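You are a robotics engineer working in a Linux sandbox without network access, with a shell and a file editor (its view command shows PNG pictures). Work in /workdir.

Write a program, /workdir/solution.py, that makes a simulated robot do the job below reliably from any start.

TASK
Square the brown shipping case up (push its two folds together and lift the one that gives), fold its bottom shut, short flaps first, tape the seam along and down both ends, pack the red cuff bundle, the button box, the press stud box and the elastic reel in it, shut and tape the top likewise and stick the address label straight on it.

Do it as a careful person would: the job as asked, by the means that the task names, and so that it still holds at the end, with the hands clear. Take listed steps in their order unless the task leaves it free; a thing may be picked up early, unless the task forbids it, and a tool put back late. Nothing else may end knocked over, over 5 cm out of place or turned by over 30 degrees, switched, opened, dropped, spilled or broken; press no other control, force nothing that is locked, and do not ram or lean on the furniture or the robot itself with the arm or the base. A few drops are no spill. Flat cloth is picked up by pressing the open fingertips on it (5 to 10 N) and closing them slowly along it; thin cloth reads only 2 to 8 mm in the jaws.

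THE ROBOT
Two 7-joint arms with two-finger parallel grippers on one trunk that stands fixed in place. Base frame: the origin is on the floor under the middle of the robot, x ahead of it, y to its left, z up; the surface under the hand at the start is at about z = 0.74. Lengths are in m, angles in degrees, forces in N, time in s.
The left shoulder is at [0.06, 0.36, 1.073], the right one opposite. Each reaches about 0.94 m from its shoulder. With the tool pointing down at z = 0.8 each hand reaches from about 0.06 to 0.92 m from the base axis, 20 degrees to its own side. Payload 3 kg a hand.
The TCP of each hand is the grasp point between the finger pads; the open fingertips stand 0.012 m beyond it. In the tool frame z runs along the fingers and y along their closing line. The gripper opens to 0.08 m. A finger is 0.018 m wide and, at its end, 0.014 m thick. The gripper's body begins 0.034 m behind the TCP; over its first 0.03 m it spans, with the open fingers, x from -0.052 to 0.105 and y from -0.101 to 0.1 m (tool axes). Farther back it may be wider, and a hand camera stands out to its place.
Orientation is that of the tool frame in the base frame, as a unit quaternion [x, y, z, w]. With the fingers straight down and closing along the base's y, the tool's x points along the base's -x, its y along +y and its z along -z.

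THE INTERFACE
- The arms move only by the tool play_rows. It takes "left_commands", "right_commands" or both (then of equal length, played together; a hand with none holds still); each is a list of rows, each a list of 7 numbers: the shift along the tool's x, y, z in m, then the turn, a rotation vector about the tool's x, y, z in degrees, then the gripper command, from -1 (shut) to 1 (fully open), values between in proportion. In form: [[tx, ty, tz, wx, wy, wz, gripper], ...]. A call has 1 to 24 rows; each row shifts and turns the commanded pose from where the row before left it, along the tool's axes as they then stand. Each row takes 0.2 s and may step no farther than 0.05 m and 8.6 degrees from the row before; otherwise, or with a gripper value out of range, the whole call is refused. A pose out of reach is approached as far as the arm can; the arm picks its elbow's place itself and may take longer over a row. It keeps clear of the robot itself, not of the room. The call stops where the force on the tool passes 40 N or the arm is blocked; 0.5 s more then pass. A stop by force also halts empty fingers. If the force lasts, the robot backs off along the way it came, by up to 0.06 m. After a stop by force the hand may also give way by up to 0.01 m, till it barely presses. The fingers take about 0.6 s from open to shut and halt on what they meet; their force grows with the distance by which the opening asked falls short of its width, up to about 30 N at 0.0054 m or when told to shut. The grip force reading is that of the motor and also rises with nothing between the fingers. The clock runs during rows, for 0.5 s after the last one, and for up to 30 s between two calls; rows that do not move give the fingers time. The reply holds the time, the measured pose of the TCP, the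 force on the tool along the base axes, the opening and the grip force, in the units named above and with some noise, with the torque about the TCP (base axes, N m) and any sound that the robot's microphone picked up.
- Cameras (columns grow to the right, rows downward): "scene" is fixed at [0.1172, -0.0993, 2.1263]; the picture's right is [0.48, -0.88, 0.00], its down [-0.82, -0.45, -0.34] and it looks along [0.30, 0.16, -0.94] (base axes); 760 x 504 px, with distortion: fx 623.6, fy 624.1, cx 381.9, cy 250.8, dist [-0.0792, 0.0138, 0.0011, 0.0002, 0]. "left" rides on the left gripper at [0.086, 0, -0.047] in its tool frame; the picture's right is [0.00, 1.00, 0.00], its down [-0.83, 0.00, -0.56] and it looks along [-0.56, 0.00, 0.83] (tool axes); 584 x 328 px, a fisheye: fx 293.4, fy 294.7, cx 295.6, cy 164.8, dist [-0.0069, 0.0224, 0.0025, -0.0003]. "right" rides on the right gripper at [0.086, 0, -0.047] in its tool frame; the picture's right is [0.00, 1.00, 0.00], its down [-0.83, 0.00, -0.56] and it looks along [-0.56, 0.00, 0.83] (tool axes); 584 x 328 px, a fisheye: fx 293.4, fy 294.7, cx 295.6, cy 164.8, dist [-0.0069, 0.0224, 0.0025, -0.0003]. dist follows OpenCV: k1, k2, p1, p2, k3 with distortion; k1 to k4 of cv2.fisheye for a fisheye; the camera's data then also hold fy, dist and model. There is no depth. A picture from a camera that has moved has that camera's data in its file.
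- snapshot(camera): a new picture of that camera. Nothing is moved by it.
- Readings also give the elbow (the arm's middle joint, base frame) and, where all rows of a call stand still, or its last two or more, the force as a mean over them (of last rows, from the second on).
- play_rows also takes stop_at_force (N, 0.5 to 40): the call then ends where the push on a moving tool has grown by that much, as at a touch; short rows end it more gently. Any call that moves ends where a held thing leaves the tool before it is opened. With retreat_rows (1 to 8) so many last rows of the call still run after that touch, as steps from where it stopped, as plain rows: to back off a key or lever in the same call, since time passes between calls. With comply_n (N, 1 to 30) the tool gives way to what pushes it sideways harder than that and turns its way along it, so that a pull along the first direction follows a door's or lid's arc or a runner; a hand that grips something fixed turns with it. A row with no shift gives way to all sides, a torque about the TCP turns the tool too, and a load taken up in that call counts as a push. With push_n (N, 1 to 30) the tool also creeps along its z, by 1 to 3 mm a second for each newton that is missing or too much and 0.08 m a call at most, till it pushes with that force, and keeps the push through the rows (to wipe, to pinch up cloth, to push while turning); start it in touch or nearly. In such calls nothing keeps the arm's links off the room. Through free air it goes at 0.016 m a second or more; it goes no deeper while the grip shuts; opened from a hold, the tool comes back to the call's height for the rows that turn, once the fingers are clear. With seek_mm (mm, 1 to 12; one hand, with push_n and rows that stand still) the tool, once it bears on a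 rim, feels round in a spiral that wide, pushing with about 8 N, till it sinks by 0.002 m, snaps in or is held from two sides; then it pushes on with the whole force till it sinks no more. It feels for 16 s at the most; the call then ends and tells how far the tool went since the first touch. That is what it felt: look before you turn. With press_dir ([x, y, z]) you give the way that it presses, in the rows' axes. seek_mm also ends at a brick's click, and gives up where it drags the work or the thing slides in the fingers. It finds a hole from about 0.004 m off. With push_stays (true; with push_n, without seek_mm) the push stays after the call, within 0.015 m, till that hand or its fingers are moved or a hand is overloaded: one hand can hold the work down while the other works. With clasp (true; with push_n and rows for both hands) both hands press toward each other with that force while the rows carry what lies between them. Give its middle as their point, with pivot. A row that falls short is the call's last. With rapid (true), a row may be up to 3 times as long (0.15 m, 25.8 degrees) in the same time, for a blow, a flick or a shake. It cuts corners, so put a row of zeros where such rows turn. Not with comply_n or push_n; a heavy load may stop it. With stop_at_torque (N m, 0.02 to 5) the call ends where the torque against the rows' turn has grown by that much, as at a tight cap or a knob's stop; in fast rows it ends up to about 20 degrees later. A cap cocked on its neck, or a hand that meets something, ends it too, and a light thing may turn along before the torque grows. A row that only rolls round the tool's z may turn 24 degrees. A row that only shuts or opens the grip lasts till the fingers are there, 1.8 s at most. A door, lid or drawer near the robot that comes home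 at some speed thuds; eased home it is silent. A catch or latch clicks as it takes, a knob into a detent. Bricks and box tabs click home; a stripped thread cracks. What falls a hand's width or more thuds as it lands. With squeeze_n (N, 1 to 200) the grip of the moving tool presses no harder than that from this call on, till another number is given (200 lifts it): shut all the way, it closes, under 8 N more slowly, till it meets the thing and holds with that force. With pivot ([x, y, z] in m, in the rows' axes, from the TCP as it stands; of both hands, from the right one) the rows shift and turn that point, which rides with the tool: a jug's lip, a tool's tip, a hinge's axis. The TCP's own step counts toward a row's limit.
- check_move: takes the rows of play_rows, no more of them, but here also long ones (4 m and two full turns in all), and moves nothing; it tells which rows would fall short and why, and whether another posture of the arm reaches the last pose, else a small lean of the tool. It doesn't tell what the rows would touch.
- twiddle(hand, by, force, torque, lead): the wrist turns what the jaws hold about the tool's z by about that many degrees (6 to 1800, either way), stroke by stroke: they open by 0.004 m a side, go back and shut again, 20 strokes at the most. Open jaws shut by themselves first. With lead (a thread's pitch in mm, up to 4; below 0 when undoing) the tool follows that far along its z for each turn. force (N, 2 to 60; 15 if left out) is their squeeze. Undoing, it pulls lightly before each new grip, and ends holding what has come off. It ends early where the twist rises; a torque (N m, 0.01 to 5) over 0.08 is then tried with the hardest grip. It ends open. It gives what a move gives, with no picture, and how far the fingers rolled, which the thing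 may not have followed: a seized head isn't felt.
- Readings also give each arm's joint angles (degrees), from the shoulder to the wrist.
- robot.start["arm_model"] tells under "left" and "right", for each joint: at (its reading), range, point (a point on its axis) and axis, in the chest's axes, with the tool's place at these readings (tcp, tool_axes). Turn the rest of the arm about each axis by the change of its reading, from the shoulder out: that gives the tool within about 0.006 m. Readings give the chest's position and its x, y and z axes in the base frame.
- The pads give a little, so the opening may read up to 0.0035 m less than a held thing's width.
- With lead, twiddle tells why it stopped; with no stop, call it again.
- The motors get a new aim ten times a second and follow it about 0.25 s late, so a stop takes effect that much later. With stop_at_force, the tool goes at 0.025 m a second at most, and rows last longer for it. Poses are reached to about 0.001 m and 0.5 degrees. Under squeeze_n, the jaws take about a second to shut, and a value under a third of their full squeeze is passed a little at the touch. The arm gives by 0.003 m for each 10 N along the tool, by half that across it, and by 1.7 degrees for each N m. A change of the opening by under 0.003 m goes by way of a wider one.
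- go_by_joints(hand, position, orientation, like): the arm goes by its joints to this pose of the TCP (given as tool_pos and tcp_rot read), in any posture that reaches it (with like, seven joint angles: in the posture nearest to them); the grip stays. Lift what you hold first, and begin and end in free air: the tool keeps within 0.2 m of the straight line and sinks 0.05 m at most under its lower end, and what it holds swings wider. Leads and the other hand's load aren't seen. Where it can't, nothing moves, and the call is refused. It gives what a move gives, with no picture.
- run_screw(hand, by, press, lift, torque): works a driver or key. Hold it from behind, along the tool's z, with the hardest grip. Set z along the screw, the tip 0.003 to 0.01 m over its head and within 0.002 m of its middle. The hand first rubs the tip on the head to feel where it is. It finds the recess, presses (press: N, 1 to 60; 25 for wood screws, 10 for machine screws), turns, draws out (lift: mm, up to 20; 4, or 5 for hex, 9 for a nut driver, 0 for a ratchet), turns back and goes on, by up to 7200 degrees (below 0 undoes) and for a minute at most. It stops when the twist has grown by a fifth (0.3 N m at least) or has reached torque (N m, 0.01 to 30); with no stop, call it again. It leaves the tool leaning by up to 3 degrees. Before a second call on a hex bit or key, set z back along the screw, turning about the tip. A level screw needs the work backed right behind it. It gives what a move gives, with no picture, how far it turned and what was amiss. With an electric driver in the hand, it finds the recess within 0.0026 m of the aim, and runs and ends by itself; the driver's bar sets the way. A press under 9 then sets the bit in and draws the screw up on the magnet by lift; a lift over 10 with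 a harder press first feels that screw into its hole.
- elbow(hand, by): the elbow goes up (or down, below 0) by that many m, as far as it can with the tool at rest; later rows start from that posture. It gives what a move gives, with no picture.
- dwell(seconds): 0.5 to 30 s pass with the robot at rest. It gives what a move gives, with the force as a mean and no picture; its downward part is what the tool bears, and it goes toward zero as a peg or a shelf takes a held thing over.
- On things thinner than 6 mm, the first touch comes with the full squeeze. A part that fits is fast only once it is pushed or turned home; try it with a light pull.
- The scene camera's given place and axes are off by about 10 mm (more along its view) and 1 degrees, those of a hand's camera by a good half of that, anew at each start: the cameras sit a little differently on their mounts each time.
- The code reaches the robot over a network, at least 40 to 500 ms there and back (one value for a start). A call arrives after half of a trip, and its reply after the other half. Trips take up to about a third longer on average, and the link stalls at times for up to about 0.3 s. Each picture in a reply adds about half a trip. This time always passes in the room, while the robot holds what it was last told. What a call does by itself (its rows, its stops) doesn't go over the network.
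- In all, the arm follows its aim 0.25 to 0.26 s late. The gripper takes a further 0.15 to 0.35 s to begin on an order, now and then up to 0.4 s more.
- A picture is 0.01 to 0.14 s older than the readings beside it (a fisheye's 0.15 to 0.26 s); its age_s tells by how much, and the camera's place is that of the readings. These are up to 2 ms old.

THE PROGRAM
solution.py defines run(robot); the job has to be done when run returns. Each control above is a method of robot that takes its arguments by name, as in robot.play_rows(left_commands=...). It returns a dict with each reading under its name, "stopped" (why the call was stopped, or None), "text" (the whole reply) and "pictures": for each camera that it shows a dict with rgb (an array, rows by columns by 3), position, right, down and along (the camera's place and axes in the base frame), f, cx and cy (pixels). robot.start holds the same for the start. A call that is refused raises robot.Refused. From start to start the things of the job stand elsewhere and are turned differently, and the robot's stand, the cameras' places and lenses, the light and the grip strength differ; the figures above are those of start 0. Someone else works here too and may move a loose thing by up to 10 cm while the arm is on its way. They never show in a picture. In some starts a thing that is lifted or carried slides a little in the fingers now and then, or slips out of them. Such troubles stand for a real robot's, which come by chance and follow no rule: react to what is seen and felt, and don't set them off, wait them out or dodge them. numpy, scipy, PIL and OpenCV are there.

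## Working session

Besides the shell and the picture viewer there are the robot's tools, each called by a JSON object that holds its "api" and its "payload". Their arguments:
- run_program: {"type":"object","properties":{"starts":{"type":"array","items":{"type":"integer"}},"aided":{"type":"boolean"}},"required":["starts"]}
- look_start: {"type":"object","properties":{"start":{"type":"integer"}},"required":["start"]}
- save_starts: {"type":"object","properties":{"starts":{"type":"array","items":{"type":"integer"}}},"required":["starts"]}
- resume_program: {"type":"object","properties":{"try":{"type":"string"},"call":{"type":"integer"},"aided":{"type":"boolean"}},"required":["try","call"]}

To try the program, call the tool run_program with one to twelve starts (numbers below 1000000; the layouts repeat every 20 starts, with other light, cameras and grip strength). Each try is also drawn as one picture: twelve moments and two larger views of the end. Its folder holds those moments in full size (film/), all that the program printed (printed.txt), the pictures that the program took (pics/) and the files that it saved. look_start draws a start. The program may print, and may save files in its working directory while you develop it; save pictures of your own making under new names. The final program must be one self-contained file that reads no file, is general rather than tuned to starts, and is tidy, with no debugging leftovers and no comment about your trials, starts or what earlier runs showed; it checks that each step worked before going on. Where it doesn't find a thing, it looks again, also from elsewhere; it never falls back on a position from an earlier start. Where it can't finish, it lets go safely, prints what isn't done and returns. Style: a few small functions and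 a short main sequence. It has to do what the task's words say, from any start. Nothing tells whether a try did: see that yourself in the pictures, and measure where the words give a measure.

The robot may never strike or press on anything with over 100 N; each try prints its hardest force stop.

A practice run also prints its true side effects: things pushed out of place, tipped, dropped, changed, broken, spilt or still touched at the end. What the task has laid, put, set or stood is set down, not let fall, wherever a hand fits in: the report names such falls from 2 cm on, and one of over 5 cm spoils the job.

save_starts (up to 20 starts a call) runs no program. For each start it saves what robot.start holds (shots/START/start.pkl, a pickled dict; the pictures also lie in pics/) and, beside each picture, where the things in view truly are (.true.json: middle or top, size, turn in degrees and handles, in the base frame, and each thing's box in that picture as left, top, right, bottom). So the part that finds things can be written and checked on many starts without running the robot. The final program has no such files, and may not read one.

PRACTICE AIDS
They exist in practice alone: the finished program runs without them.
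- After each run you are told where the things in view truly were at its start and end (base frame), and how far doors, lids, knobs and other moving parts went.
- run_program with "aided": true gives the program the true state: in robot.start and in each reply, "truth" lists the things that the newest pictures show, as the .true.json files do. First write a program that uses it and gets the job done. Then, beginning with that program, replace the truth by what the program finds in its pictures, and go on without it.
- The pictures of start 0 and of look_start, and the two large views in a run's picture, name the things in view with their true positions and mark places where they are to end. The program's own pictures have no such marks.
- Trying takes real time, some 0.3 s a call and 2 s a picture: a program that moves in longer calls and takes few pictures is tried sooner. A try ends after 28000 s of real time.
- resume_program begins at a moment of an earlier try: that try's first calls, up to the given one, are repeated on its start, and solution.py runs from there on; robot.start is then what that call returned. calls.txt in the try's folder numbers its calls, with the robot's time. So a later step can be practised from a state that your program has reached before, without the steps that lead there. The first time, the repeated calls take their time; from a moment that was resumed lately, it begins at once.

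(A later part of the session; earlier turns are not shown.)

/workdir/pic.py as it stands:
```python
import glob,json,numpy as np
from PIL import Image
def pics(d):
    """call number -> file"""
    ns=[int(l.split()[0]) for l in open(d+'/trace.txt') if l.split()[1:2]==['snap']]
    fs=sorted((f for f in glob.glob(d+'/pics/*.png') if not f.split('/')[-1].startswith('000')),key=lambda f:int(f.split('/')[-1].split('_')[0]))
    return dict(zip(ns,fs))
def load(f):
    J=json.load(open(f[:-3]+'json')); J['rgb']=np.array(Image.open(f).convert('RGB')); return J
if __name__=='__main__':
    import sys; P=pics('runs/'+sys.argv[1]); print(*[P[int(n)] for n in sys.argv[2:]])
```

View /workdir/runs/064_start173/film.png

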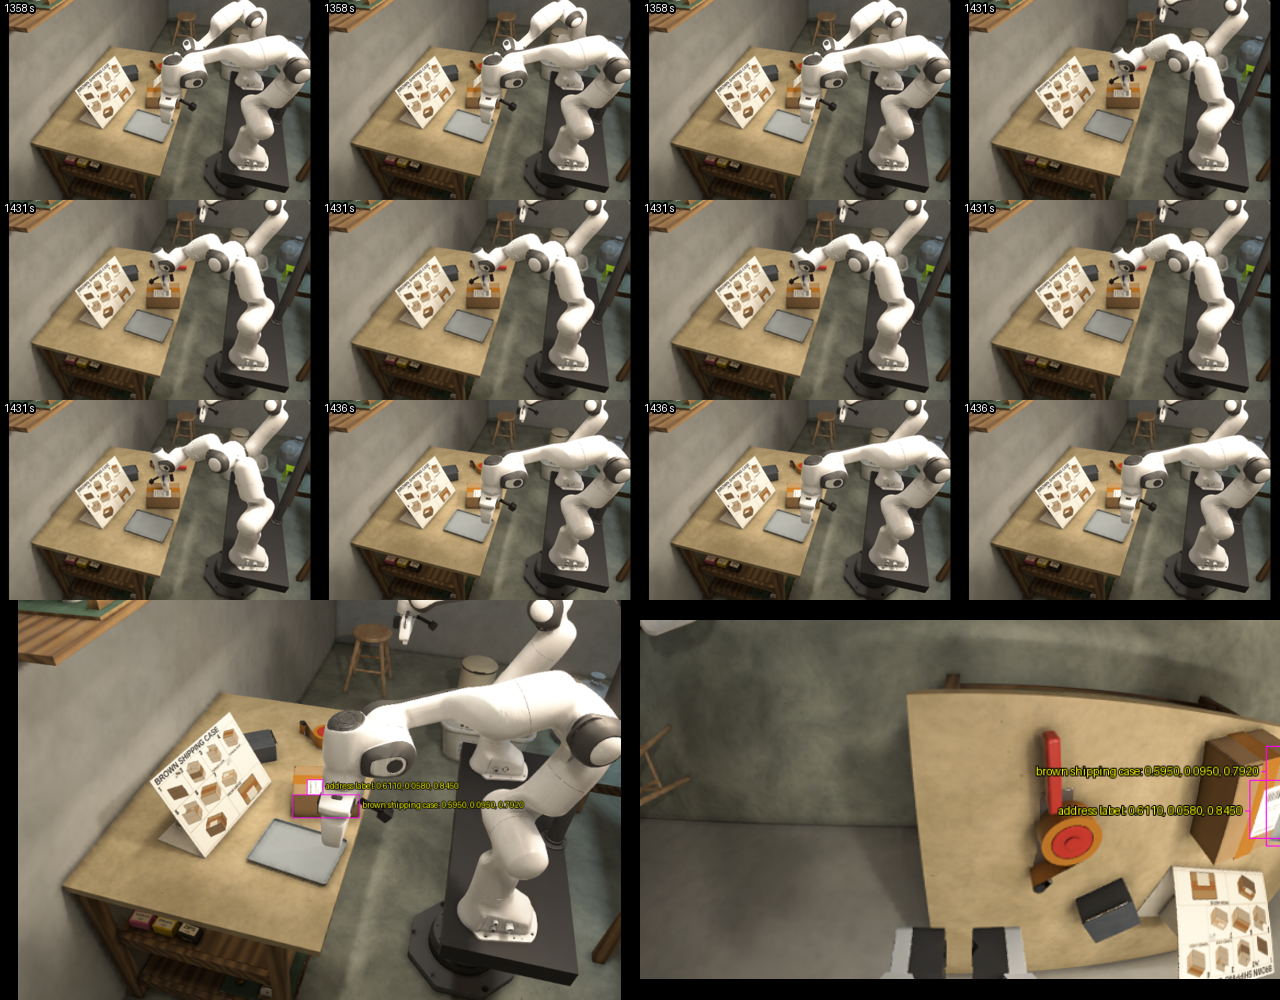

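{"api": "run_program", "payload": {"starts": [191,192,193,194,195,196,197,198,199,200,201,202]}}

```text
start 191: the program ran to its end; ended at 1213 s after 562 calls; force stops 0; side effects: none; picture: runs/065_start191/film.png
truly, at the start (base frame, m): brown shipping case middle [0.567, -0.063, 0.742], turned -104.0 degrees; red cuff bundle middle [0.58, 0.327, 0.762], turned -37.0 degrees; brown shipping case inside top [0.523, -0.052, 0.818], turned -104.0 degrees; button box middle [0.5, 0.227, 0.762], turned 47.0 degrees; press stud box middle [0.566, 0.174, 0.764], turned 55.0 degrees; elastic reel middle [0.651, 0.279, 0.766], turned -39.0 degrees; address label middle [0.808, -0.303, 0.815], turned -85.0 degrees; brown shipping case back bottom flap middle [0.444, -0.187, 0.751], turned to 0.0 degrees (shut 90.0, open 0.0); brown shipping case back wall middle [0.53, -0.209, 0.751], turned to 178.0 degrees (shut 90.0, open 0.0); brown shipping case right bottom flap middle [0.44, -0.222, 0.744], turned to -0.0 degrees (shut 90.0, open 0.0); brown shipping case right wall middle [0.522, -0.243, 0.744], turned to 2.0 degrees (shut 90.0, open 0.0); brown shipping case back top flap middle [0.617, -0.23, 0.751], turned to 0.0 degrees (shut 90.0, open 0.0); brown shipping case right top flap middle [0.604, -0.263, 0.744], turned to -0.0 degrees (shut 90.0, open 0.0); brown shipping case front bottom flap middle [0.48, -0.042, 0.742], turned to 0.0 degrees (shut 90.0, open 0.0); brown shipping case left bottom flap middle [0.493, -0.009, 0.748], turned to 0.0 degrees (shut 90.0, open 0.0); brown shipping case left wall middle [0.575, -0.029, 0.748], turned to 2.0 degrees (shut 90.0, open 0.0)
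truly, at the end (base frame, m): brown shipping case middle [0.677, -0.069, 0.792], turned -150.0 degrees; address label middle [0.621, 0.031, 0.845], turned -60.0 degrees; red tape gun middle [0.58, -0.464, 0.769], turned 12.0 degrees
truly, parts that move: brown shipping case back bottom flap turns from 90 (shut) to 0 (open) degrees: 0 at the start, -102.2 to 90.3 on the way, 90 at the end; brown shipping case back wall turns from 90 (shut) to 0 (open) degrees: 178 at the start, 52.6 to 178 on the way, 90.1 at the end; brown shipping case right bottom flap turns from 90 (shut) to 0 (open) degrees: -0 at the start, -0.9 to 137.8 on the way, 89.7 at the end; brown shipping case right wall turns from 90 (shut) to 0 (open) degrees: 2 at the start, 2 to 90 on the way, 89.9 at the end; brown shipping case back top flap turns from 90 (shut) to 0 (open) degrees: 0 at the start, -115.5 to 90.3 on the way, 90.1 at the end; brown shipping case right top flap turns from 90 (shut) to 0 (open) degrees: -0 at the start, -110.4 to 136.4 on the way, 89.8 at the end; brown shipping case front bottom flap turns from 90 (shut) to 0 (open) degrees: 0 at the start, -105.9 to 90.3 on the way, 90 at the end; brown shipping case left bottom flap turns from 90 (shut) to 0 (open) degrees: 0 at the start, 0 to 145.2 on the way, 89.7 at the end
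The case is packed, taped and labelled.

start 192: the program ran to its end; ended at 1342 s after 561 calls; force stops 0; side effects: none; picture: runs/065_start192/film.png
truly, at the start (base frame, m): brown shipping case middle [0.557, 0.01, 0.742], turned -53.0 degrees; red cuff bundle middle [0.651, 0.502, 0.762], turned -79.0 degrees; brown shipping case inside top [0.522, -0.017, 0.818], turned -53.0 degrees; button box middle [0.524, 0.482, 0.762], turned 5.0 degrees; press stud box middle [0.537, 0.398, 0.764], turned 13.0 degrees; elastic reel middle [0.671, 0.418, 0.766], turned -81.0 degrees; address label middle [0.826, -0.197, 0.815], turned -55.0 degrees; brown shipping case left bottom flap middle [0.469, -0.013, 0.748], turned to 0.0 degrees (shut 90.0, open 0.0); brown shipping case front bottom flap middle [0.487, -0.044, 0.742], turned to 0.0 degrees (shut 90.0, open 0.0); brown shipping case left wall middle [0.536, 0.038, 0.748], turned to 2.0 degrees (shut 90.0, open 0.0); brown shipping case back bottom flap middle [0.577, -0.163, 0.751], turned to 0.0 degrees (shut 90.0, open 0.0); brown shipping case back wall middle [0.648, -0.109, 0.751], turned to 178.0 degrees (shut 90.0, open 0.0); brown shipping case left top flap middle [0.604, 0.089, 0.748], turned to 0.0 degrees (shut 90.0, open 0.0); brown shipping case front top flap middle [0.628, 0.064, 0.742], turned to 0.0 degrees (shut 90.0, open 0.0); brown shipping case back top flap middle [0.719, -0.056, 0.751], turned to 0.0 degrees (shut 90.0, open 0.0); grey trims tray middle [0.6, 0.451, 0.748], turned -81.0 degrees
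truly, at the end (base frame, m): brown shipping case middle [0.584, 0.167, 0.792], turned 15.0 degrees; address label middle [0.598, 0.128, 0.845], turned -75.0 degrees; grey trims tray middle [0.6, 0.451, 0.748], turned -81.0 degrees; red tape gun middle [0.641, -0.386, 0.769], turned -8.0 degrees
truly, parts that move: brown shipping case left bottom flap turns from 90 (shut) to 0 (open) degrees: 0 at the start, 0 to 140.7 on the way, 89.7 at the end; brown shipping case front bottom flap turns from 90 (shut) to 0 (open) degrees: 0 at the start, -103.7 to 90.3 on the way, 90 at the end; brown shipping case left wall turns from 90 (shut) to 0 (open) degrees: 2 at the start, 2 to 128.2 on the way, 89.9 at the end; brown shipping case back bottom flap turns from 90 (shut) to 0 (open) degrees: 0 at the start, -103.1 to 90.3 on the way, 90 at the end; brown shipping case back wall turns from 90 (shut) to 0 (open) degrees: 178 at the start, 51.8 to 178 on the way, 90.1 at the end; brown shipping case left top flap turns from 90 (shut) to 0 (open) degrees: 0 at the start, -111.8 to 136.4 on the way, 89.8 at the end; brown shipping case front top flap turns from 90 (shut) to 0 (open) degrees: 0 at the start, -115.3 to 90.3 on the way, 90.1 at the end; brown shipping case back top flap turns from 90 (shut) to 0 (open) degrees: 0 at the start, -115.9 to 90.3 on the way, 89.8 at the end
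The case is packed, taped and labelled.

start 193: the program ran to its end; ended at 1239 s after 592 calls; force stops 0; side effects: none; picture: runs/065_start193/film.png
truly, at the start (base frame, m): brown shipping case middle [0.603, -0.004, 0.742], turned -72.0 degrees; red cuff bundle middle [0.703, 0.306, 0.762], turned -95.0 degrees; brown shipping case inside top [0.56, -0.017, 0.818], turned -72.0 degrees; button box middle [0.576, 0.322, 0.762], turned -11.0 degrees; press stud box middle [0.565, 0.238, 0.764], turned -3.0 degrees; elastic reel middle [0.699, 0.22, 0.766], turned -97.0 degrees; address label middle [0.916, -0.2, 0.815], turned -56.0 degrees; brown shipping case back bottom flap middle [0.564, -0.173, 0.751], turned to 0.0 degrees (shut 90.0, open 0.0); grey trims tray middle [0.64, 0.272, 0.748], turned -97.0 degrees; brown shipping case front bottom flap middle [0.518, -0.03, 0.742], turned to 0.0 degrees (shut 90.0, open 0.0); brown shipping case left bottom flap middle [0.511, 0.004, 0.748], turned to 0.0 degrees (shut 90.0, open 0.0); brown shipping case back wall middle [0.648, -0.146, 0.751], turned to 178.0 degrees (shut 90.0, open 0.0); brown shipping case left wall middle [0.592, 0.03, 0.748], turned to 2.0 degrees (shut 90.0, open 0.0); brown shipping case back top flap middle [0.733, -0.119, 0.751], turned to 0.0 degrees (shut 90.0, open 0.0); brown shipping case front top flap middle [0.688, 0.023, 0.742], turned to 0.0 degrees (shut 90.0, open 0.0); brown shipping case left top flap middle [0.673, 0.056, 0.748], turned to 0.0 degrees (shut 90.0, open 0.0)
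truly, at the end (base frame, m): brown shipping case middle [0.591, 0.093, 0.792], turned 15.0 degrees; address label middle [0.614, 0.057, 0.845], turned -75.0 degrees
truly, parts that move: brown shipping case back bottom flap turns from 90 (shut) to 0 (open) degrees: 0 at the start, -103.5 to 90.3 on the way, 90 at the end; brown shipping case front bottom flap turns from 90 (shut) to 0 (open) degrees: 0 at the start, -104.3 to 90.3 on the way, 90 at the end; brown shipping case left bottom flap turns from 90 (shut) to 0 (open) degrees: 0 at the start, 0 to 140 on the way, 89.7 at the end; brown shipping case back wall turns from 90 (shut) to 0 (open) degrees: 178 at the start, 45 to 178 on the way, 90.1 at the end; brown shipping case left wall turns from 90 (shut) to 0 (open) degrees: 2 at the start, 2 to 135 on the way, 89.9 at the end; brown shipping case back top flap turns from 90 (shut) to 0 (open) degrees: 0 at the start, -115.3 to 90.3 on the way, 89.8 at the end; brown shipping case front top flap turns from 90 (shut) to 0 (open) degrees: 0 at the start, -114.6 to 90.3 on the way, 90.2 at the end; brown shipping case left top flap turns from 90 (shut) to 0 (open) degrees: 0 at the start, -110.6 to 136.3 on the way, 89.9 at the end
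The case is packed, taped and labelled.

start 194: the program ran to its end; ended at 1314 s after 604 calls; force stops 0; side effects: none; picture: runs/065_start194/film.png
truly, at the start (base frame, m): brown shipping case middle [0.492, 0.071, 0.742], turned -50.0 degrees; red cuff bundle middle [0.447, 0.366, 0.762], turned 80.0 degrees; brown shipping case inside top [0.458, 0.043, 0.818], turned -50.0 degrees; button box middle [0.573, 0.339, 0.762], turned 164.0 degrees; press stud box middle [0.59, 0.423, 0.764], turned 172.0 degrees; elastic reel middle [0.458, 0.452, 0.766], turned 78.0 degrees; address label middle [0.784, -0.246, 0.815], turned -119.0 degrees; grey trims tray middle [0.513, 0.395, 0.748], turned 78.0 degrees; brown shipping case back wall middle [0.589, -0.043, 0.751], turned to 178.0 degrees (shut 90.0, open 0.0); brown shipping case back bottom flap middle [0.521, -0.101, 0.751], turned to 0.0 degrees (shut 90.0, open 0.0); brown shipping case back top flap middle [0.657, 0.014, 0.751], turned to 0.0 degrees (shut 90.0, open 0.0); brown shipping case front bottom flap middle [0.424, 0.014, 0.742], turned to 0.0 degrees (shut 90.0, open 0.0); brown shipping case left wall middle [0.47, 0.098, 0.748], turned to 2.0 degrees (shut 90.0, open 0.0); brown shipping case front top flap middle [0.56, 0.129, 0.742], turned to 0.0 degrees (shut 90.0, open 0.0); brown shipping case left bottom flap middle [0.405, 0.044, 0.748], turned to 0.0 degrees (shut 90.0, open 0.0); brown shipping case left top flap middle [0.535, 0.153, 0.748], turned to 0.0 degrees (shut 90.0, open 0.0)
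truly, at the end (base frame, m): brown shipping case middle [0.65, 0.006, 0.792], turned -165.0 degrees; address label middle [0.622, 0.112, 0.845], turned -75.0 degrees; red tape gun middle [0.525, -0.352, 0.769], turned -9.0 degrees; grey trims tray middle [0.513, 0.395, 0.748], turned 78.0 degrees
truly, parts that move: brown shipping case back wall turns from 90 (shut) to 0 (open) degrees: 178 at the start, 45 to 178 on the way, 90.1 at the end; brown shipping case back bottom flap turns from 90 (shut) to 0 (open) degrees: 0 at the start, -102.8 to 90.3 on the way, 90 at the end; brown shipping case back top flap turns from 90 (shut) to 0 (open) degrees: 0 at the start, -113.6 to 90.3 on the way, 90.1 at the end; brown shipping case front bottom flap turns from 90 (shut) to 0 (open) degrees: 0 at the start, -104.9 to 90.3 on the way, 90 at the end; brown shipping case left wall turns from 90 (shut) to 0 (open) degrees: 2 at the start, 2 to 135 on the way, 89.9 at the end; brown shipping case front top flap turns from 90 (shut) to 0 (open) degrees: 0 at the start, -118.3 to 90.3 on the way, 90.1 at the end; brown shipping case left bottom flap turns from 90 (shut) to 0 (open) degrees: 0 at the start, 0 to 140.9 on the way, 89.7 at the end; brown shipping case left top flap turns from 90 (shut) to 0 (open) degrees: 0 at the start, -110.5 to 136.4 on the way, 89.8 at the end
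Trying to pack the button box: stopped in row 8 (left hand): the held thing left the tool; the commanded pose is now the measured one
The case is packed, taped and labelled.

start 195: the program ran to its end; ended at 1540 s after 663 calls; force stops 0; side effects: none; picture: runs/065_start195/film.png
truly, at the start (base frame, m): brown shipping case middle [0.522, 0.045, 0.742], turned -101.0 degrees; red cuff bundle middle [0.519, 0.424, 0.762], turned 75.0 degrees; brown shipping case inside top [0.478, 0.054, 0.818], turned -101.0 degrees; button box middle [0.642, 0.388, 0.762], turned 159.0 degrees; press stud box middle [0.666, 0.469, 0.764], turned 167.0 degrees; elastic reel middle [0.537, 0.509, 0.766], turned 73.0 degrees; address label middle [0.853, -0.194, 0.815], turned -78.0 degrees; brown shipping case back wall middle [0.494, -0.102, 0.751], turned to 178.0 degrees (shut 90.0, open 0.0); brown shipping case back bottom flap middle [0.407, -0.085, 0.751], turned to 0.0 degrees (shut 90.0, open 0.0); brown shipping case right bottom flap middle [0.404, -0.121, 0.744], turned to -0.0 degrees (shut 90.0, open 0.0); brown shipping case back top flap middle [0.581, -0.119, 0.751], turned to 0.0 degrees (shut 90.0, open 0.0); brown shipping case front bottom flap middle [0.435, 0.062, 0.742], turned to 0.0 degrees (shut 90.0, open 0.0); brown shipping case left wall middle [0.529, 0.08, 0.748], turned to 2.0 degrees (shut 90.0, open 0.0); grey trims tray middle [0.587, 0.448, 0.748], turned 73.0 degrees; brown shipping case left bottom flap middle [0.445, 0.096, 0.748], turned to 0.0 degrees (shut 90.0, open 0.0); brown shipping case front top flap middle [0.609, 0.029, 0.742], turned to 0.0 degrees (shut 90.0, open 0.0)
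truly, at the end (base frame, m): brown shipping case middle [0.581, 0.137, 0.792], turned 15.0 degrees; address label middle [0.598, 0.101, 0.845], turned -75.0 degrees; grey trims tray middle [0.587, 0.448, 0.748], turned 73.0 degrees; red tape gun middle [0.598, -0.367, 0.769], turned 27.0 degrees
truly, parts that move: brown shipping case back wall turns from 90 (shut) to 0 (open) degrees: 178 at the start, 47.7 to 178 on the way, 90.1 at the end; brown shipping case back bottom flap turns from 90 (shut) to 0 (open) degrees: 0 at the start, -103.2 to 90.3 on the way, 90 at the end; brown shipping case right bottom flap turns from 90 (shut) to 0 (open) degrees: -0 at the start, -0.7 to 139.6 on the way, 89.7 at the end; brown shipping case back top flap turns from 90 (shut) to 0 (open) degrees: 0 at the start, -113.3 to 90.3 on the way, 89.7 at the end; brown shipping case front bottom flap turns from 90 (shut) to 0 (open) degrees: 0 at the start, -104.8 to 90.3 on the way, 90 at the end; brown shipping case left wall turns from 90 (shut) to 0 (open) degrees: 2 at the start, 2 to 132.3 on the way, 89.9 at the end; brown shipping case left bottom flap turns from 90 (shut) to 0 (open) degrees: 0 at the start, 0 to 139.8 on the way, 89.7 at the end; brown shipping case front top flap turns from 90 (shut) to 0 (open) degrees: 0 at the start, -118.7 to 90.3 on the way, 90.2 at the end
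Trying to pack the red cuff bundle: the fingers came down on something
Trying to pack the red cuff bundle: the fingers came down on something
Trying to pack the red cuff bundle: the fingers came down on something
The case is packed, taped and labelled.

start 196: the program ran to its end; ended at 1239 s after 556 calls; force stops 0; side effects: none; picture: runs/065_start196/film.png
truly, at the start (base frame, m): brown shipping case middle [0.516, 0.172, 0.742], turned -93.0 degrees; red cuff bundle middle [0.603, 0.479, 0.762], turned -92.0 degrees; brown shipping case inside top [0.472, 0.175, 0.818], turned -93.0 degrees; button box middle [0.476, 0.487, 0.762], turned -8.0 degrees; press stud box middle [0.47, 0.402, 0.764], turned 0.0 degrees; elastic reel middle [0.605, 0.393, 0.766], turned -94.0 degrees; address label middle [0.833, -0.207, 0.815], turned -98.0 degrees; brown shipping case back top flap middle [0.596, 0.017, 0.751], turned to 0.0 degrees (shut 90.0, open 0.0); grey trims tray middle [0.543, 0.441, 0.748], turned -94.0 degrees; brown shipping case back wall middle [0.507, 0.023, 0.751], turned to 178.0 degrees (shut 90.0, open 0.0); brown shipping case front top flap middle [0.605, 0.167, 0.742], turned to 0.0 degrees (shut 90.0, open 0.0); shipping case leaflet middle [0.872, 0.125, 0.873], turned -103.0 degrees; brown shipping case left bottom flap middle [0.434, 0.213, 0.748], turned to 0.0 degrees (shut 90.0, open 0.0); brown shipping case left top flap middle [0.603, 0.202, 0.748], turned to 0.0 degrees (shut 90.0, open 0.0); brown shipping case back bottom flap middle [0.418, 0.028, 0.751], turned to 0.0 degrees (shut 90.0, open 0.0); brown shipping case left wall middle [0.518, 0.207, 0.748], turned to 2.0 degrees (shut 90.0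, open 0.0)
truly, at the end (base frame, m): brown shipping case middle [0.579, -0.028, 0.792], turned -165.0 degrees; address label middle [0.552, 0.081, 0.845], turned -75.0 degrees; grey trims tray middle [0.543, 0.441, 0.748], turned -94.0 degrees; red tape gun middle [0.555, -0.307, 0.769], turned -4.0 degrees
truly, parts that move: brown shipping case back top flap turns from 90 (shut) to 0 (open) degrees: 0 at the start, -116.6 to 90.3 on the way, 90.1 at the end; brown shipping case back wall turns from 90 (shut) to 0 (open) degrees: 178 at the start, 45 to 178 on the way, 90.1 at the end; brown shipping case front top flap turns from 90 (shut) to 0 (open) degrees: 0 at the start, -116.6 to 90.3 on the way, 90.1 at the end; brown shipping case left bottom flap turns from 90 (shut) to 0 (open) degrees: 0 at the start, 0 to 137.9 on the way, 89.7 at the end; brown shipping case left top flap turns from 90 (shut) to 0 (open) degrees: 0 at the start, -111.1 to 136.4 on the way, 89.8 at the end; brown shipping case back bottom flap turns from 90 (shut) to 0 (open) degrees: 0 at the start, -102.1 to 90.3 on the way, 90 at the end; brown shipping case left wall turns from 90 (shut) to 0 (open) degrees: 2 at the start, 2 to 135 on the way, 89.9 at the end; brown shipping case front bottom flap turns from 90 (shut) to 0 (open) degrees: 0 at the start, -106.3 to 90.3 on the way, 90 at the end
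The case is packed, taped and labelled.

start 197: the program ran to its end; ended at 1273 s after 627 calls; force stops 0; side effects: none; picture: runs/065_start197/film.png
truly, at the start (base frame, m): brown shipping case middle [0.414, 0.015, 0.742], turned -87.0 degrees; red cuff bundle middle [0.425, 0.416, 0.762], turned -11.0 degrees; brown shipping case inside top [0.37, 0.013, 0.818], turned -87.0 degrees; button box middle [0.396, 0.291, 0.762], turned 73.0 degrees; press stud box middle [0.479, 0.272, 0.764], turned 81.0 degrees; elastic reel middle [0.51, 0.403, 0.766], turned -13.0 degrees; address label middle [0.746, -0.107, 0.815], turned -119.0 degrees; label feeder middle [0.769, -0.12, 0.777], turned -119.0 degrees; grey trims tray middle [0.453, 0.35, 0.748], turned -13.0 degrees; brown shipping case back top flap middle [0.51, -0.131, 0.751], turned to 0.0 degrees (shut 90.0, open 0.0); brown shipping case front top flap middle [0.503, 0.019, 0.742], turned to 0.0 degrees (shut 90.0, open 0.0); brown shipping case left top flap middle [0.498, 0.054, 0.748], turned to 0.0 degrees (shut 90.0, open 0.0); brown shipping case back wall middle [0.421, -0.135, 0.751], turned to 178.0 degrees (shut 90.0, open 0.0); red tape gun middle [0.462, -0.353, 0.769], turned -7.0 degrees; brown shipping case left wall middle [0.413, 0.05, 0.748], turned to 2.0 degrees (shut 90.0, open 0.0); shipping case leaflet middle [0.83, 0.266, 0.873], turned -95.0 degrees
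truly, at the end (base frame, m): brown shipping case middle [0.554, 0.023, 0.792], turned -165.0 degrees; address label middle [0.531, 0.133, 0.845], turned -75.0 degrees; red tape gun middle [0.459, -0.354, 0.769], turned -8.0 degrees; grey trims tray middle [0.453, 0.35, 0.748], turned -13.0 degrees
truly, parts that move: brown shipping case back top flap turns from 90 (shut) to 0 (open) degrees: 0 at the start, -116.7 to 90.3 on the way, 90.2 at the end; brown shipping case front top flap turns from 90 (shut) to 0 (open) degrees: 0 at the start, -113.6 to 90.3 on the way, 90.1 at the end; brown shipping case left top flap turns from 90 (shut) to 0 (open) degrees: 0 at the start, -111.2 to 136.4 on the way, 89.9 at the end; brown shipping case back wall turns from 90 (shut) to 0 (open) degrees: 178 at the start, 45 to 178 on the way, 90.1 at the end; brown shipping case left wall turns from 90 (shut) to 0 (open) degrees: 2 at the start, 2 to 135 on the way, 89.9 at the end; brown shipping case back bottom flap turns from 90 (shut) to 0 (open) degrees: 0 at the start, -101.6 to 90.3 on the way, 90 at the end; brown shipping case front bottom flap turns from 90 (shut) to 0 (open) degrees: 0 at the start, -106.2 to 90.3 on the way, 90 at the end; brown shipping case left bottom flap turns from 90 (shut) to 0 (open) degrees: 0 at the start, 0 to 142.5 on the way, 89.7 at the end
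Trying to open the case and stand it up: the fold did not give
The case is packed, taped and labelled.

start 198: the program ran to its end; ended at 1452 s after 597 calls; force stops 0; side effects: none; picture: runs/065_start198/film.png
truly, at the start (base frame, m): brown shipping case middle [0.509, -0.11, 0.742], turned -73.0 degrees; red cuff bundle middle [0.613, 0.259, 0.762], turned -4.0 degrees; brown shipping case inside top [0.467, -0.123, 0.818], turned -73.0 degrees; button box middle [0.599, 0.132, 0.762], turned 80.0 degrees; press stud box middle [0.684, 0.122, 0.764], turned 88.0 degrees; elastic reel middle [0.7, 0.256, 0.766], turned -6.0 degrees; address label middle [0.798, -0.282, 0.815], turned -110.0 degrees; brown shipping case back wall middle [0.553, -0.253, 0.751], turned to 178.0 degrees (shut 90.0, open 0.0); brown shipping case back top flap middle [0.638, -0.227, 0.751], turned to 0.0 degrees (shut 90.0, open 0.0); brown shipping case back bottom flap middle [0.468, -0.279, 0.751], turned to 0.0 degrees (shut 90.0, open 0.0); grey trims tray middle [0.649, 0.197, 0.748], turned -6.0 degrees; brown shipping case front top flap middle [0.594, -0.084, 0.742], turned to 0.0 degrees (shut 90.0, open 0.0); brown shipping case left wall middle [0.499, -0.076, 0.748], turned to 2.0 degrees (shut 90.0, open 0.0); brown shipping case left top flap middle [0.58, -0.052, 0.748], turned to 0.0 degrees (shut 90.0, open 0.0); brown shipping case front bottom flap middle [0.424, -0.136, 0.742], turned to 0.0 degrees (shut 90.0, open 0.0); label feeder middle [0.822, -0.291, 0.777], turned -110.0 degrees
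truly, at the end (base frame, m): brown shipping case middle [0.577, -0.153, 0.792], turned -165.0 degrees; address label middle [0.553, -0.043, 0.845], turned -75.0 degrees; red tape gun middle [0.57, -0.557, 0.769], turned -1.0 degrees
truly, parts that move: brown shipping case back wall turns from 90 (shut) to 0 (open) degrees: 178 at the start, 47.7 to 178 on the way, 90.1 at the end; brown shipping case back top flap turns from 90 (shut) to 0 (open) degrees: 0 at the start, -116.3 to 90.3 on the way, 90 at the end; brown shipping case back bottom flap turns from 90 (shut) to 0 (open) degrees: 0 at the start, -104.5 to 90.3 on the way, 90 at the end; brown shipping case front top flap turns from 90 (shut) to 0 (open) degrees: 0 at the start, -116.5 to 90.3 on the way, 90.1 at the end; brown shipping case left wall turns from 90 (shut) to 0 (open) degrees: 2 at the start, 2 to 132.3 on the way, 89.9 at the end; brown shipping case left top flap turns from 90 (shut) to 0 (open) degrees: 0 at the start, -110.2 to 136.5 on the way, 89.8 at the end; brown shipping case front bottom flap turns from 90 (shut) to 0 (open) degrees: 0 at the start, -105.1 to 90.3 on the way, 90 at the end; brown shipping case left bottom flap turns from 90 (shut) to 0 (open) degrees: 0 at the start, 0 to 142.2 on the way, 89.7 at the end
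The case is packed, taped and labelled.

start 199: the program ran to its end; ended at 1539 s after 645 calls; force stops 0; side effects: parcel gun on the floor; picture: runs/065_start199/film.png
truly, at the start (base frame, m): brown shipping case middle [0.697, -0.041, 0.742], turned -88.0 degrees; red cuff bundle middle [0.638, 0.291, 0.762], turned 79.0 degrees; brown shipping case inside top [0.653, -0.042, 0.818], turned -88.0 degrees; button box middle [0.762, 0.263, 0.762], turned 163.0 degrees; press stud box middle [0.781, 0.345, 0.764], turned 171.0 degrees; elastic reel middle [0.65, 0.377, 0.766], turned 77.0 degrees; address label middle [0.931, -0.273, 0.815], turned -83.0 degrees; brown shipping case back bottom flap middle [0.615, -0.194, 0.751], turned to 0.0 degrees (shut 90.0, open 0.0); brown shipping case right bottom flap middle [0.62, -0.229, 0.744], turned to -0.0 degrees (shut 90.0, open 0.0); brown shipping case back wall middle [0.703, -0.19, 0.751], turned to 178.0 degrees (shut 90.0, open 0.0); brown shipping case front bottom flap middle [0.608, -0.044, 0.742], turned to 0.0 degrees (shut 90.0, open 0.0); brown shipping case left bottom flap middle [0.611, -0.009, 0.748], turned to 0.0 degrees (shut 90.0, open 0.0); brown shipping case left wall middle [0.696, -0.005, 0.748], turned to 2.0 degrees (shut 90.0, open 0.0); grey trims tray middle [0.703, 0.319, 0.748], turned 77.0 degrees; brown shipping case back top flap middle [0.792, -0.187, 0.751], turned to 0.0 degrees (shut 90.0, open 0.0); brown shipping case front top flap middle [0.786, -0.037, 0.742], turned to 0.0 degrees (shut 90.0, open 0.0)
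truly, at the end (base frame, m): brown shipping case middle [0.615, 0.136, 0.792], turned 0.0 degrees; address label middle [0.931, -0.273, 0.815], turned -83.0 degrees
truly, parts that move: brown shipping case back bottom flap turns from 90 (shut) to 0 (open) degrees: 0 at the start, -103.7 to 90.3 on the way, 90 at the end; brown shipping case right bottom flap turns from 90 (shut) to 0 (open) degrees: -0 at the start, -0.4 to 139.8 on the way, 89.7 at the end; brown shipping case back wall turns from 90 (shut) to 0 (open) degrees: 178 at the start, 51.7 to 178 on the way, 90.1 at the end; brown shipping case front bottom flap turns from 90 (shut) to 0 (open) degrees: 0 at the start, -104.5 to 90.3 on the way, 90 at the end; brown shipping case left bottom flap turns from 90 (shut) to 0 (open) degrees: 0 at the start, 0 to 139.3 on the way, 89.7 at the end; brown shipping case left wall turns from 90 (shut) to 0 (open) degrees: 2 at the start, 2 to 128.3 on the way, 89.9 at the end; brown shipping case back top flap turns from 90 (shut) to 0 (open) degrees: 0 at the start, -114.3 to 90.3 on the way, 90 at the end; brown shipping case front top flap turns from 90 (shut) to 0 (open) degrees: 0 at the start, -117.2 to 90.3 on the way, 90.1 at the end
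Trying to tape the top: stopped in row 24 (right hand): the held thing left the tool; the commanded pose is now the measured one
Trying to tape the top: I cannot find the tape gun
Trying to tape the top: I cannot find the tape gun
Trying to tape the top: I cannot find the tape gun
Trying to tape the top: I cannot find the tape gun
Trying to tape the top: I cannot find the tape gun
Not done: tape the top, stick the address label on

start 200: the program ran to its end; ended at 1647 s after 690 calls; force stops 0; side effects: none; picture: runs/065_start200/film.png
truly, at the start (base frame, m): brown shipping case middle [0.533, 0.014, 0.742], turned -86.0 degrees; red cuff bundle middle [0.605, 0.292, 0.762], turned -173.0 degrees; brown shipping case inside top [0.488, 0.01, 0.818], turned -86.0 degrees; button box middle [0.593, 0.42, 0.762], turned -89.0 degrees; press stud box middle [0.509, 0.412, 0.764], turned -81.0 degrees; elastic reel middle [0.52, 0.277, 0.766], turned -175.0 degrees; address label middle [0.751, -0.3, 0.815], turned -90.0 degrees; brown shipping case back wall middle [0.543, -0.136, 0.751], turned to 178.0 degrees (shut 90.0, open 0.0); brown shipping case back top flap middle [0.632, -0.13, 0.751], turned to 0.0 degrees (shut 90.0, open 0.0); brown shipping case back bottom flap middle [0.454, -0.142, 0.751], turned to 0.0 degrees (shut 90.0, open 0.0); brown shipping case front top flap middle [0.621, 0.02, 0.742], turned to 0.0 degrees (shut 90.0, open 0.0); brown shipping case left wall middle [0.53, 0.049, 0.748], turned to 2.0 degrees (shut 90.0, open 0.0); brown shipping case left top flap middle [0.615, 0.055, 0.748], turned to 0.0 degrees (shut 90.0, open 0.0); brown shipping case front bottom flap middle [0.444, 0.007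, 0.742], turned to 0.0 degrees (shut 90.0, open 0.0); brown shipping case left bottom flap middle [0.445, 0.043, 0.748], turned to 0.0 degrees (shut 90.0, open 0.0); grey trims tray middle [0.558, 0.346, 0.748], turned -175.0 degrees
truly, at the end (base frame, m): brown shipping case middle [0.568, 0.153, 0.792], turned 15.0 degrees; address label middle [0.584, 0.116, 0.845], turned -75.0 degrees; red tape gun middle [0.55, -0.468, 0.769], turned -1.0 degrees; grey trims tray middle [0.558, 0.346, 0.748], turned -175.0 degrees
truly, parts that move: brown shipping case back wall turns from 90 (shut) to 0 (open) degrees: 178 at the start, 45.4 to 178 on the way, 90.1 at the end; brown shipping case back top flap turns from 90 (shut) to 0 (open) degrees: 0 at the start, -116.1 to 90.3 on the way, 89.8 at the end; brown shipping case back bottom flap turns from 90 (shut) to 0 (open) degrees: 0 at the start, -101.7 to 90.3 on the way, 90 at the end; brown shipping case front top flap turns from 90 (shut) to 0 (open) degrees: 0 at the start, -115.7 to 90.3 on the way, 90.2 at the end; brown shipping case left wall turns from 90 (shut) to 0 (open) degrees: 2 at the start, 2 to 134.6 on the way, 89.9 at the end; brown shipping case left top flap turns from 90 (shut) to 0 (open) degrees: 0 at the start, -111.9 to 136.4 on the way, 89.9 at the end; brown shipping case front bottom flap turns from 90 (shut) to 0 (open) degrees: 0 at the start, -105.9 to 90.3 on the way, 90 at the end; brown shipping case left bottom flap turns from 90 (shut) to 0 (open) degrees: 0 at the start, 0 to 140.2 on the way, 89.7 at the end
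Trying to pack the red cuff bundle: stopped in row 8 (left hand): the held thing left the tool; the commanded pose is now the measured one
Trying to pack the button box: stopped in row 8 (left hand): the held thing left the tool; the commanded pose is now the measured one
Trying to tape the top: the tape did not start
The case is packed, taped and labelled.

start 201: the program ran to its end; ended at 1473 s after 585 calls; force stops 0; side effects: none; picture: runs/065_start201/film.png
truly, at the start (base frame, m): brown shipping case middle [0.525, 0.005, 0.742], turned -76.0 degrees; red cuff bundle middle [0.641, 0.262, 0.762], turned -172.0 degrees; brown shipping case inside top [0.482, -0.006, 0.818], turned -76.0 degrees; button box middle [0.628, 0.389, 0.762], turned -88.0 degrees; press stud box middle [0.544, 0.381, 0.764], turned -80.0 degrees; elastic reel middle [0.556, 0.247, 0.766], turned -174.0 degrees; address label middle [0.794, -0.236, 0.815], turned -77.0 degrees; brown shipping case back wall middle [0.561, -0.141, 0.751], turned to 178.0 degrees (shut 90.0, open 0.0); brown shipping case back bottom flap middle [0.474, -0.162, 0.751], turned to 0.0 degrees (shut 90.0, open 0.0); brown shipping case back top flap middle [0.647, -0.119, 0.751], turned to 0.0 degrees (shut 90.0, open 0.0); red tape gun middle [0.569, -0.436, 0.769], turned 22.0 degrees; brown shipping case front bottom flap middle [0.439, -0.016, 0.742], turned to 0.0 degrees (shut 90.0, open 0.0); brown shipping case front top flap middle [0.611, 0.026, 0.742], turned to 0.0 degrees (shut 90.0, open 0.0); label feeder middle [0.819, -0.23, 0.777], turned -77.0 degrees; brown shipping case left wall middle [0.517, 0.039, 0.748], turned to 2.0 degrees (shut 90.0,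 open 0.0); brown shipping case left bottom flap middle [0.434, 0.019, 0.748], turned to 0.0 degrees (shut 90.0, open 0.0)
truly, at the end (base frame, m): brown shipping case middle [0.576, 0.111, 0.792], turned 15.0 degrees; address label middle [0.595, 0.075, 0.845], turned -75.0 degrees; red tape gun middle [0.574, -0.44, 0.769], turned 23.0 degrees
truly, parts that move: brown shipping case back wall turns from 90 (shut) to 0 (open) degrees: 178 at the start, 51.3 to 178 on the way, 90.1 at the end; brown shipping case back bottom flap turns from 90 (shut) to 0 (open) degrees: 0 at the start, -103.9 to 90.3 on the way, 90 at the end; brown shipping case back top flap turns from 90 (shut) to 0 (open) degrees: 0 at the start, -113.8 to 90.3 on the way, 89.7 at the end; brown shipping case front bottom flap turns from 90 (shut) to 0 (open) degrees: 0 at the start, -103.3 to 90.3 on the way, 90 at the end; brown shipping case front top flap turns from 90 (shut) to 0 (open) degrees: 0 at the start, -117.7 to 90.3 on the way, 90.1 at the end; brown shipping case left wall turns from 90 (shut) to 0 (open) degrees: 2 at the start, 2 to 128.7 on the way, 89.9 at the end; brown shipping case left bottom flap turns from 90 (shut) to 0 (open) degrees: 0 at the start, 0 to 139.2 on the way, 89.7 at the end; brown shipping case left top flap turns from 90 (shut) to 0 (open) degrees: 0 at the start, -111 to 136.4 on the way, 89.8 at the end
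The case is packed, taped and labelled.

start 202: the program ran to its end; ended at 1276 s after 589 calls; force stops 0; side effects: none; picture: runs/065_start202/film.png
truly, at the start (base frame, m): brown shipping case middle [0.454, 0.087, 0.742], turned -54.0 degrees; red cuff bundle middle [0.48, 0.381, 0.762], turned 73.0 degrees; brown shipping case inside top [0.418, 0.061, 0.818], turned -54.0 degrees; button box middle [0.602, 0.34, 0.762], turned 157.0 degrees; press stud box middle [0.629, 0.421, 0.764], turned 165.0 degrees; elastic reel middle [0.501, 0.465, 0.766], turned 71.0 degrees; address label middle [0.713, -0.165, 0.815], turned -55.0 degrees; grey trims tray middle [0.549, 0.402, 0.748], turned 71.0 degrees; brown shipping case back top flap middle [0.614, 0.018, 0.751], turned to 0.0 degrees (shut 90.0, open 0.0); brown shipping case back wall middle [0.542, -0.034, 0.751], turned to 178.0 degrees (shut 90.0, open 0.0); brown shipping case left top flap middle [0.502, 0.165, 0.748], turned to 0.0 degrees (shut 90.0, open 0.0); label feeder middle [0.734, -0.15, 0.777], turned -55.0 degrees; shipping case leaflet middle [0.854, 0.179, 0.873], turned -81.0 degrees; brown shipping case front top flap middle [0.526, 0.139, 0.742], turned to 0.0 degrees (shut 90.0, open 0.0); brown shipping case left wall middle [0.434, 0.115, 0.748], turned to 2.0 degrees (shut 90.0, open 0.0); brown shipping case back bottom flap middle [0.47, -0.087, 0.751], turned to 0.0 degrees (shut 90.0, open 0.0)
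truly, at the end (base frame, m): brown shipping case middle [0.526, 0.078, 0.792], turned 15.0 degrees; address label middle [0.542, 0.041, 0.845], turned -74.0 degrees; red tape gun middle [0.527, -0.355, 0.769], turned 6.0 degrees; grey trims tray middle [0.549, 0.402, 0.748], turned 71.0 degrees
truly, parts that move: brown shipping case back top flap turns from 90 (shut) to 0 (open) degrees: 0 at the start, -115.8 to 90.3 on the way, 89.8 at the end; brown shipping case back wall turns from 90 (shut) to 0 (open) degrees: 178 at the start, 45 to 178 on the way, 90.1 at the end; brown shipping case left top flap turns from 90 (shut) to 0 (open) degrees: 0 at the start, -110.8 to 136.4 on the way, 89.9 at the end; brown shipping case front top flap turns from 90 (shut) to 0 (open) degrees: 0 at the start, -117.9 to 90.3 on the way, 90.2 at the end; brown shipping case left wall turns from 90 (shut) to 0 (open) degrees: 2 at the start, 2 to 135 on the way, 89.9 at the end; brown shipping case back bottom flap turns from 90 (shut) to 0 (open) degrees: 0 at the start, -103 to 90.3 on the way, 90 at the end; brown shipping case front bottom flap turns from 90 (shut) to 0 (open) degrees: 0 at the start, -105.5 to 90.3 on the way, 90 at the end; brown shipping case left bottom flap turns from 90 (shut) to 0 (open) degrees: 0 at the start, 0 to 137.8 on the way, 89.7 at the end
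The case is packed, taped and labelled.
```

```bash
cd /workdir; cmp solution.py final_065.py && echo same; python t_walls.py 065; tail -n +470 runs/065_start199/calls.txt | head -120 | tr '\n' ';'; ls runs/065_start199 runs/065_start199/film; ls runs/065_start199/pics | grep png | tr '\n' ' '
```

```text
same
470 1225.4 s play_rows;471 1226.5 s play_rows;472 1227.7 s play_rows;473 1229.6 s play_rows;474 1232.0 s play_rows;475 1234.1 s play_rows;476 1235.2 s play_rows;477 1241.0 s play_rows;478 1242.5 s play_rows;479 1245.8 s go_by_joints;480 1248.8 s go_by_joints;481 1250.9 s play_rows;482 1251.3 s snapshot;483 1252.0 s snapshot;484 1256.4 s go_by_joints;485 1259.8 s go_by_joints;486 1260.9 s play_rows;487 1262.3 s play_rows;488 1262.7 s snapshot;489 1263.4 s snapshot;490 1267.1 s play_rows;491 1268.4 s play_rows;492 1268.9 s snapshot;493 1269.6 s snapshot;494 1272.9 s play_rows;495 1274.3 s play_rows;496 1274.7 s snapshot;497 1275.4 s snapshot;498 1277.9 s go_by_joints;499 1280.2 s go_by_joints;500 1281.3 s play_rows;501 1282.7 s play_rows;502 1283.1 s snapshot;503 1283.8 s snapshot;504 1287.0 s play_rows;505 1288.3 s play_rows;506 1288.8 s snapshot;507 1289.4 s snapshot;508 1292.2 s play_rows;509 1293.5 s play_rows;510 1294.0 s snapshot;511 1294.7 s snapshot;512 1304.6 s go_by_joints;513 1307.5 s go_by_joints;514 1308.9 s play_rows;515 1309.3 s snapshot;516 1310.0 s snapshot;517 1314.3 s go_by_joints;518 1317.7 s go_by_joints;519 1318.8 s play_rows;520 1320.2 s play_rows;521 1320.6 s snapshot;522 1321.3 s snapshot;523 1324.9 s play_rows;524 1326.3 s play_rows;525 1326.7 s snapshot;526 1327.3 s snapshot;527 1330.9 s play_rows;528 1332.2 s play_rows;529 1332.7 s snapshot;530 1333.3 s snapshot;531 1335.9 s go_by_joints;532 1338.2 s go_by_joints;533 1339.3 s play_rows;534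 1340.6 s play_rows;535 1341.1 s snapshot;536 1341.8 s snapshot;537 1344.9 s play_rows;538 1346.3 s play_rows;539 1346.7 s snapshot;540 1347.4 s snapshot;541 1350.7 s play_rows;542 1352.8 s play_rows;543 1353.2 s snapshot;544 1353.9 s snapshot;545 1363.5 s go_by_joints;546 1366.4 s go_by_joints;547 1367.7 s play_rows;548 1368.2 s snapshot;549 1368.8 s snapshot;550 1373.3 s go_by_joints;551 1376.7 s go_by_joints;552 1377.9 s play_rows;553 1379.2 s play_rows;554 1379.7 s snapshot;555 1380.3 s snapshot;556 1384.1 s play_rows;557 1385.4 s play_rows;558 1385.9 s snapshot;559 1386.6 s snapshot;560 1390.1 s play_rows;561 1391.5 s play_rows;562 1391.9 s snapshot;563 1392.6 s snapshot;564 1395.1 s go_by_joints;565 1397.4 s go_by_joints;566 1398.6 s play_rows;567 1399.9 s play_rows;568 1400.3 s snapshot;569 1401.0 s snapshot;570 1404.3 s play_rows;571 1405.7 s play_rows;572 1406.1 s snapshot;573 1406.8 s snapshot;574 1409.5 s play_rows;575 1410.9 s play_rows;576 1411.3 s snapshot;577 1412.0 s snapshot;578 1420.6 s go_by_joints;579 1423.5 s go_by_joints;580 1424.8 s play_rows;581 1425.2 s snapshot;582 1425.9 s snapshot;583 1430.1 s go_by_joints;584 1433.5 s go_by_joints;585 1434.7 s play_rows;586 1436.0 s play_rows;587 1436.5 s snapshot;588 1437.1 s snapshot;589 1440.7 s play_rows;runs/065_start199:
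calls.txt
film
film.png
pics
printed.txt
solution.py

runs/065_start199/film:
00_0s.png
01_47s.png
02_96s.png
03_140s.png
04_199s.png
05_357s.png
06_500s.png
07_777s.png
08_916s.png
09_1101s.png
10_1363s.png
11_1539s.png
000_left.png 000_right.png 000_scene.png 007_left.png 008_right.png 012_left.png 013_right.png 017_left.png 018_right.png 025_right.png 033_right.png 041_left.png 042_right.png 062_left.png 063_right.png 070_left.png 071_right.png 104_left.png 105_right.png 110_left.png 111_right.png 126_left.png 127_right.png 139_left.png 140_right.png 153_left.png 154_right.png 168_left.png 169_right.png 174_left.png 175_right.png 187_left.png 188_right.png 193_right.png 196_right.png 268_right.png 273_left.png 274_right.png 279_left.png 280_right.png 291_left.png 292_right.png 308_left.png 309_right.png 313_left.png 314_right.png 328_left.png 329_right.png 340_left.png 341_right.png 352_left.png 353_right.png 358_left.png 374_left.png 389_left.png 405_left.png 421_left.png 422_right.png 434_left.png 435_right.png 448_left.png 449_right.png 453_left.png 454_right.png 465_left.png 466_right.png 472_right.png 475_right.png 538_left.png 539_right.png 544_left.png 545_right.png 548_left.png 549_right.png 552_left.png 553_right.png 558_left.png 559_right.png 563_left.png 564_right.png 567_left.png 568_right.png 572_left.png 573_right.png 578_left.png 579_right.png 582_left.png 583_right.png 586_left.png 587_right.png 592_left.png 593_right.png 596_left.png 597_right.png 600_left.png 601_right.png 606_left.png 607_right.png 612_left.png 613_right.png 616_left.png 617_right.png 620_left.png 621_right.png 626_left.png 627_right.png 630_left.png 631_right.png 634_left.png 635_right.png 639_left.png 640_right.png 646_left.png 647_right.png 650_left.png 651_right.png 654_left.png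 655_right.png 660_left.png 661_right.png 664_left.png 665_right.png 668_left.png 669_right.png 673_left.png 674_right.png 679_left.png 680_right.png 683_left.png 684_right.png 687_left.png 688_right.png 694_left.png 695_right.png 698_left.png 699_right.png 702_left.png 703_right.png 
```

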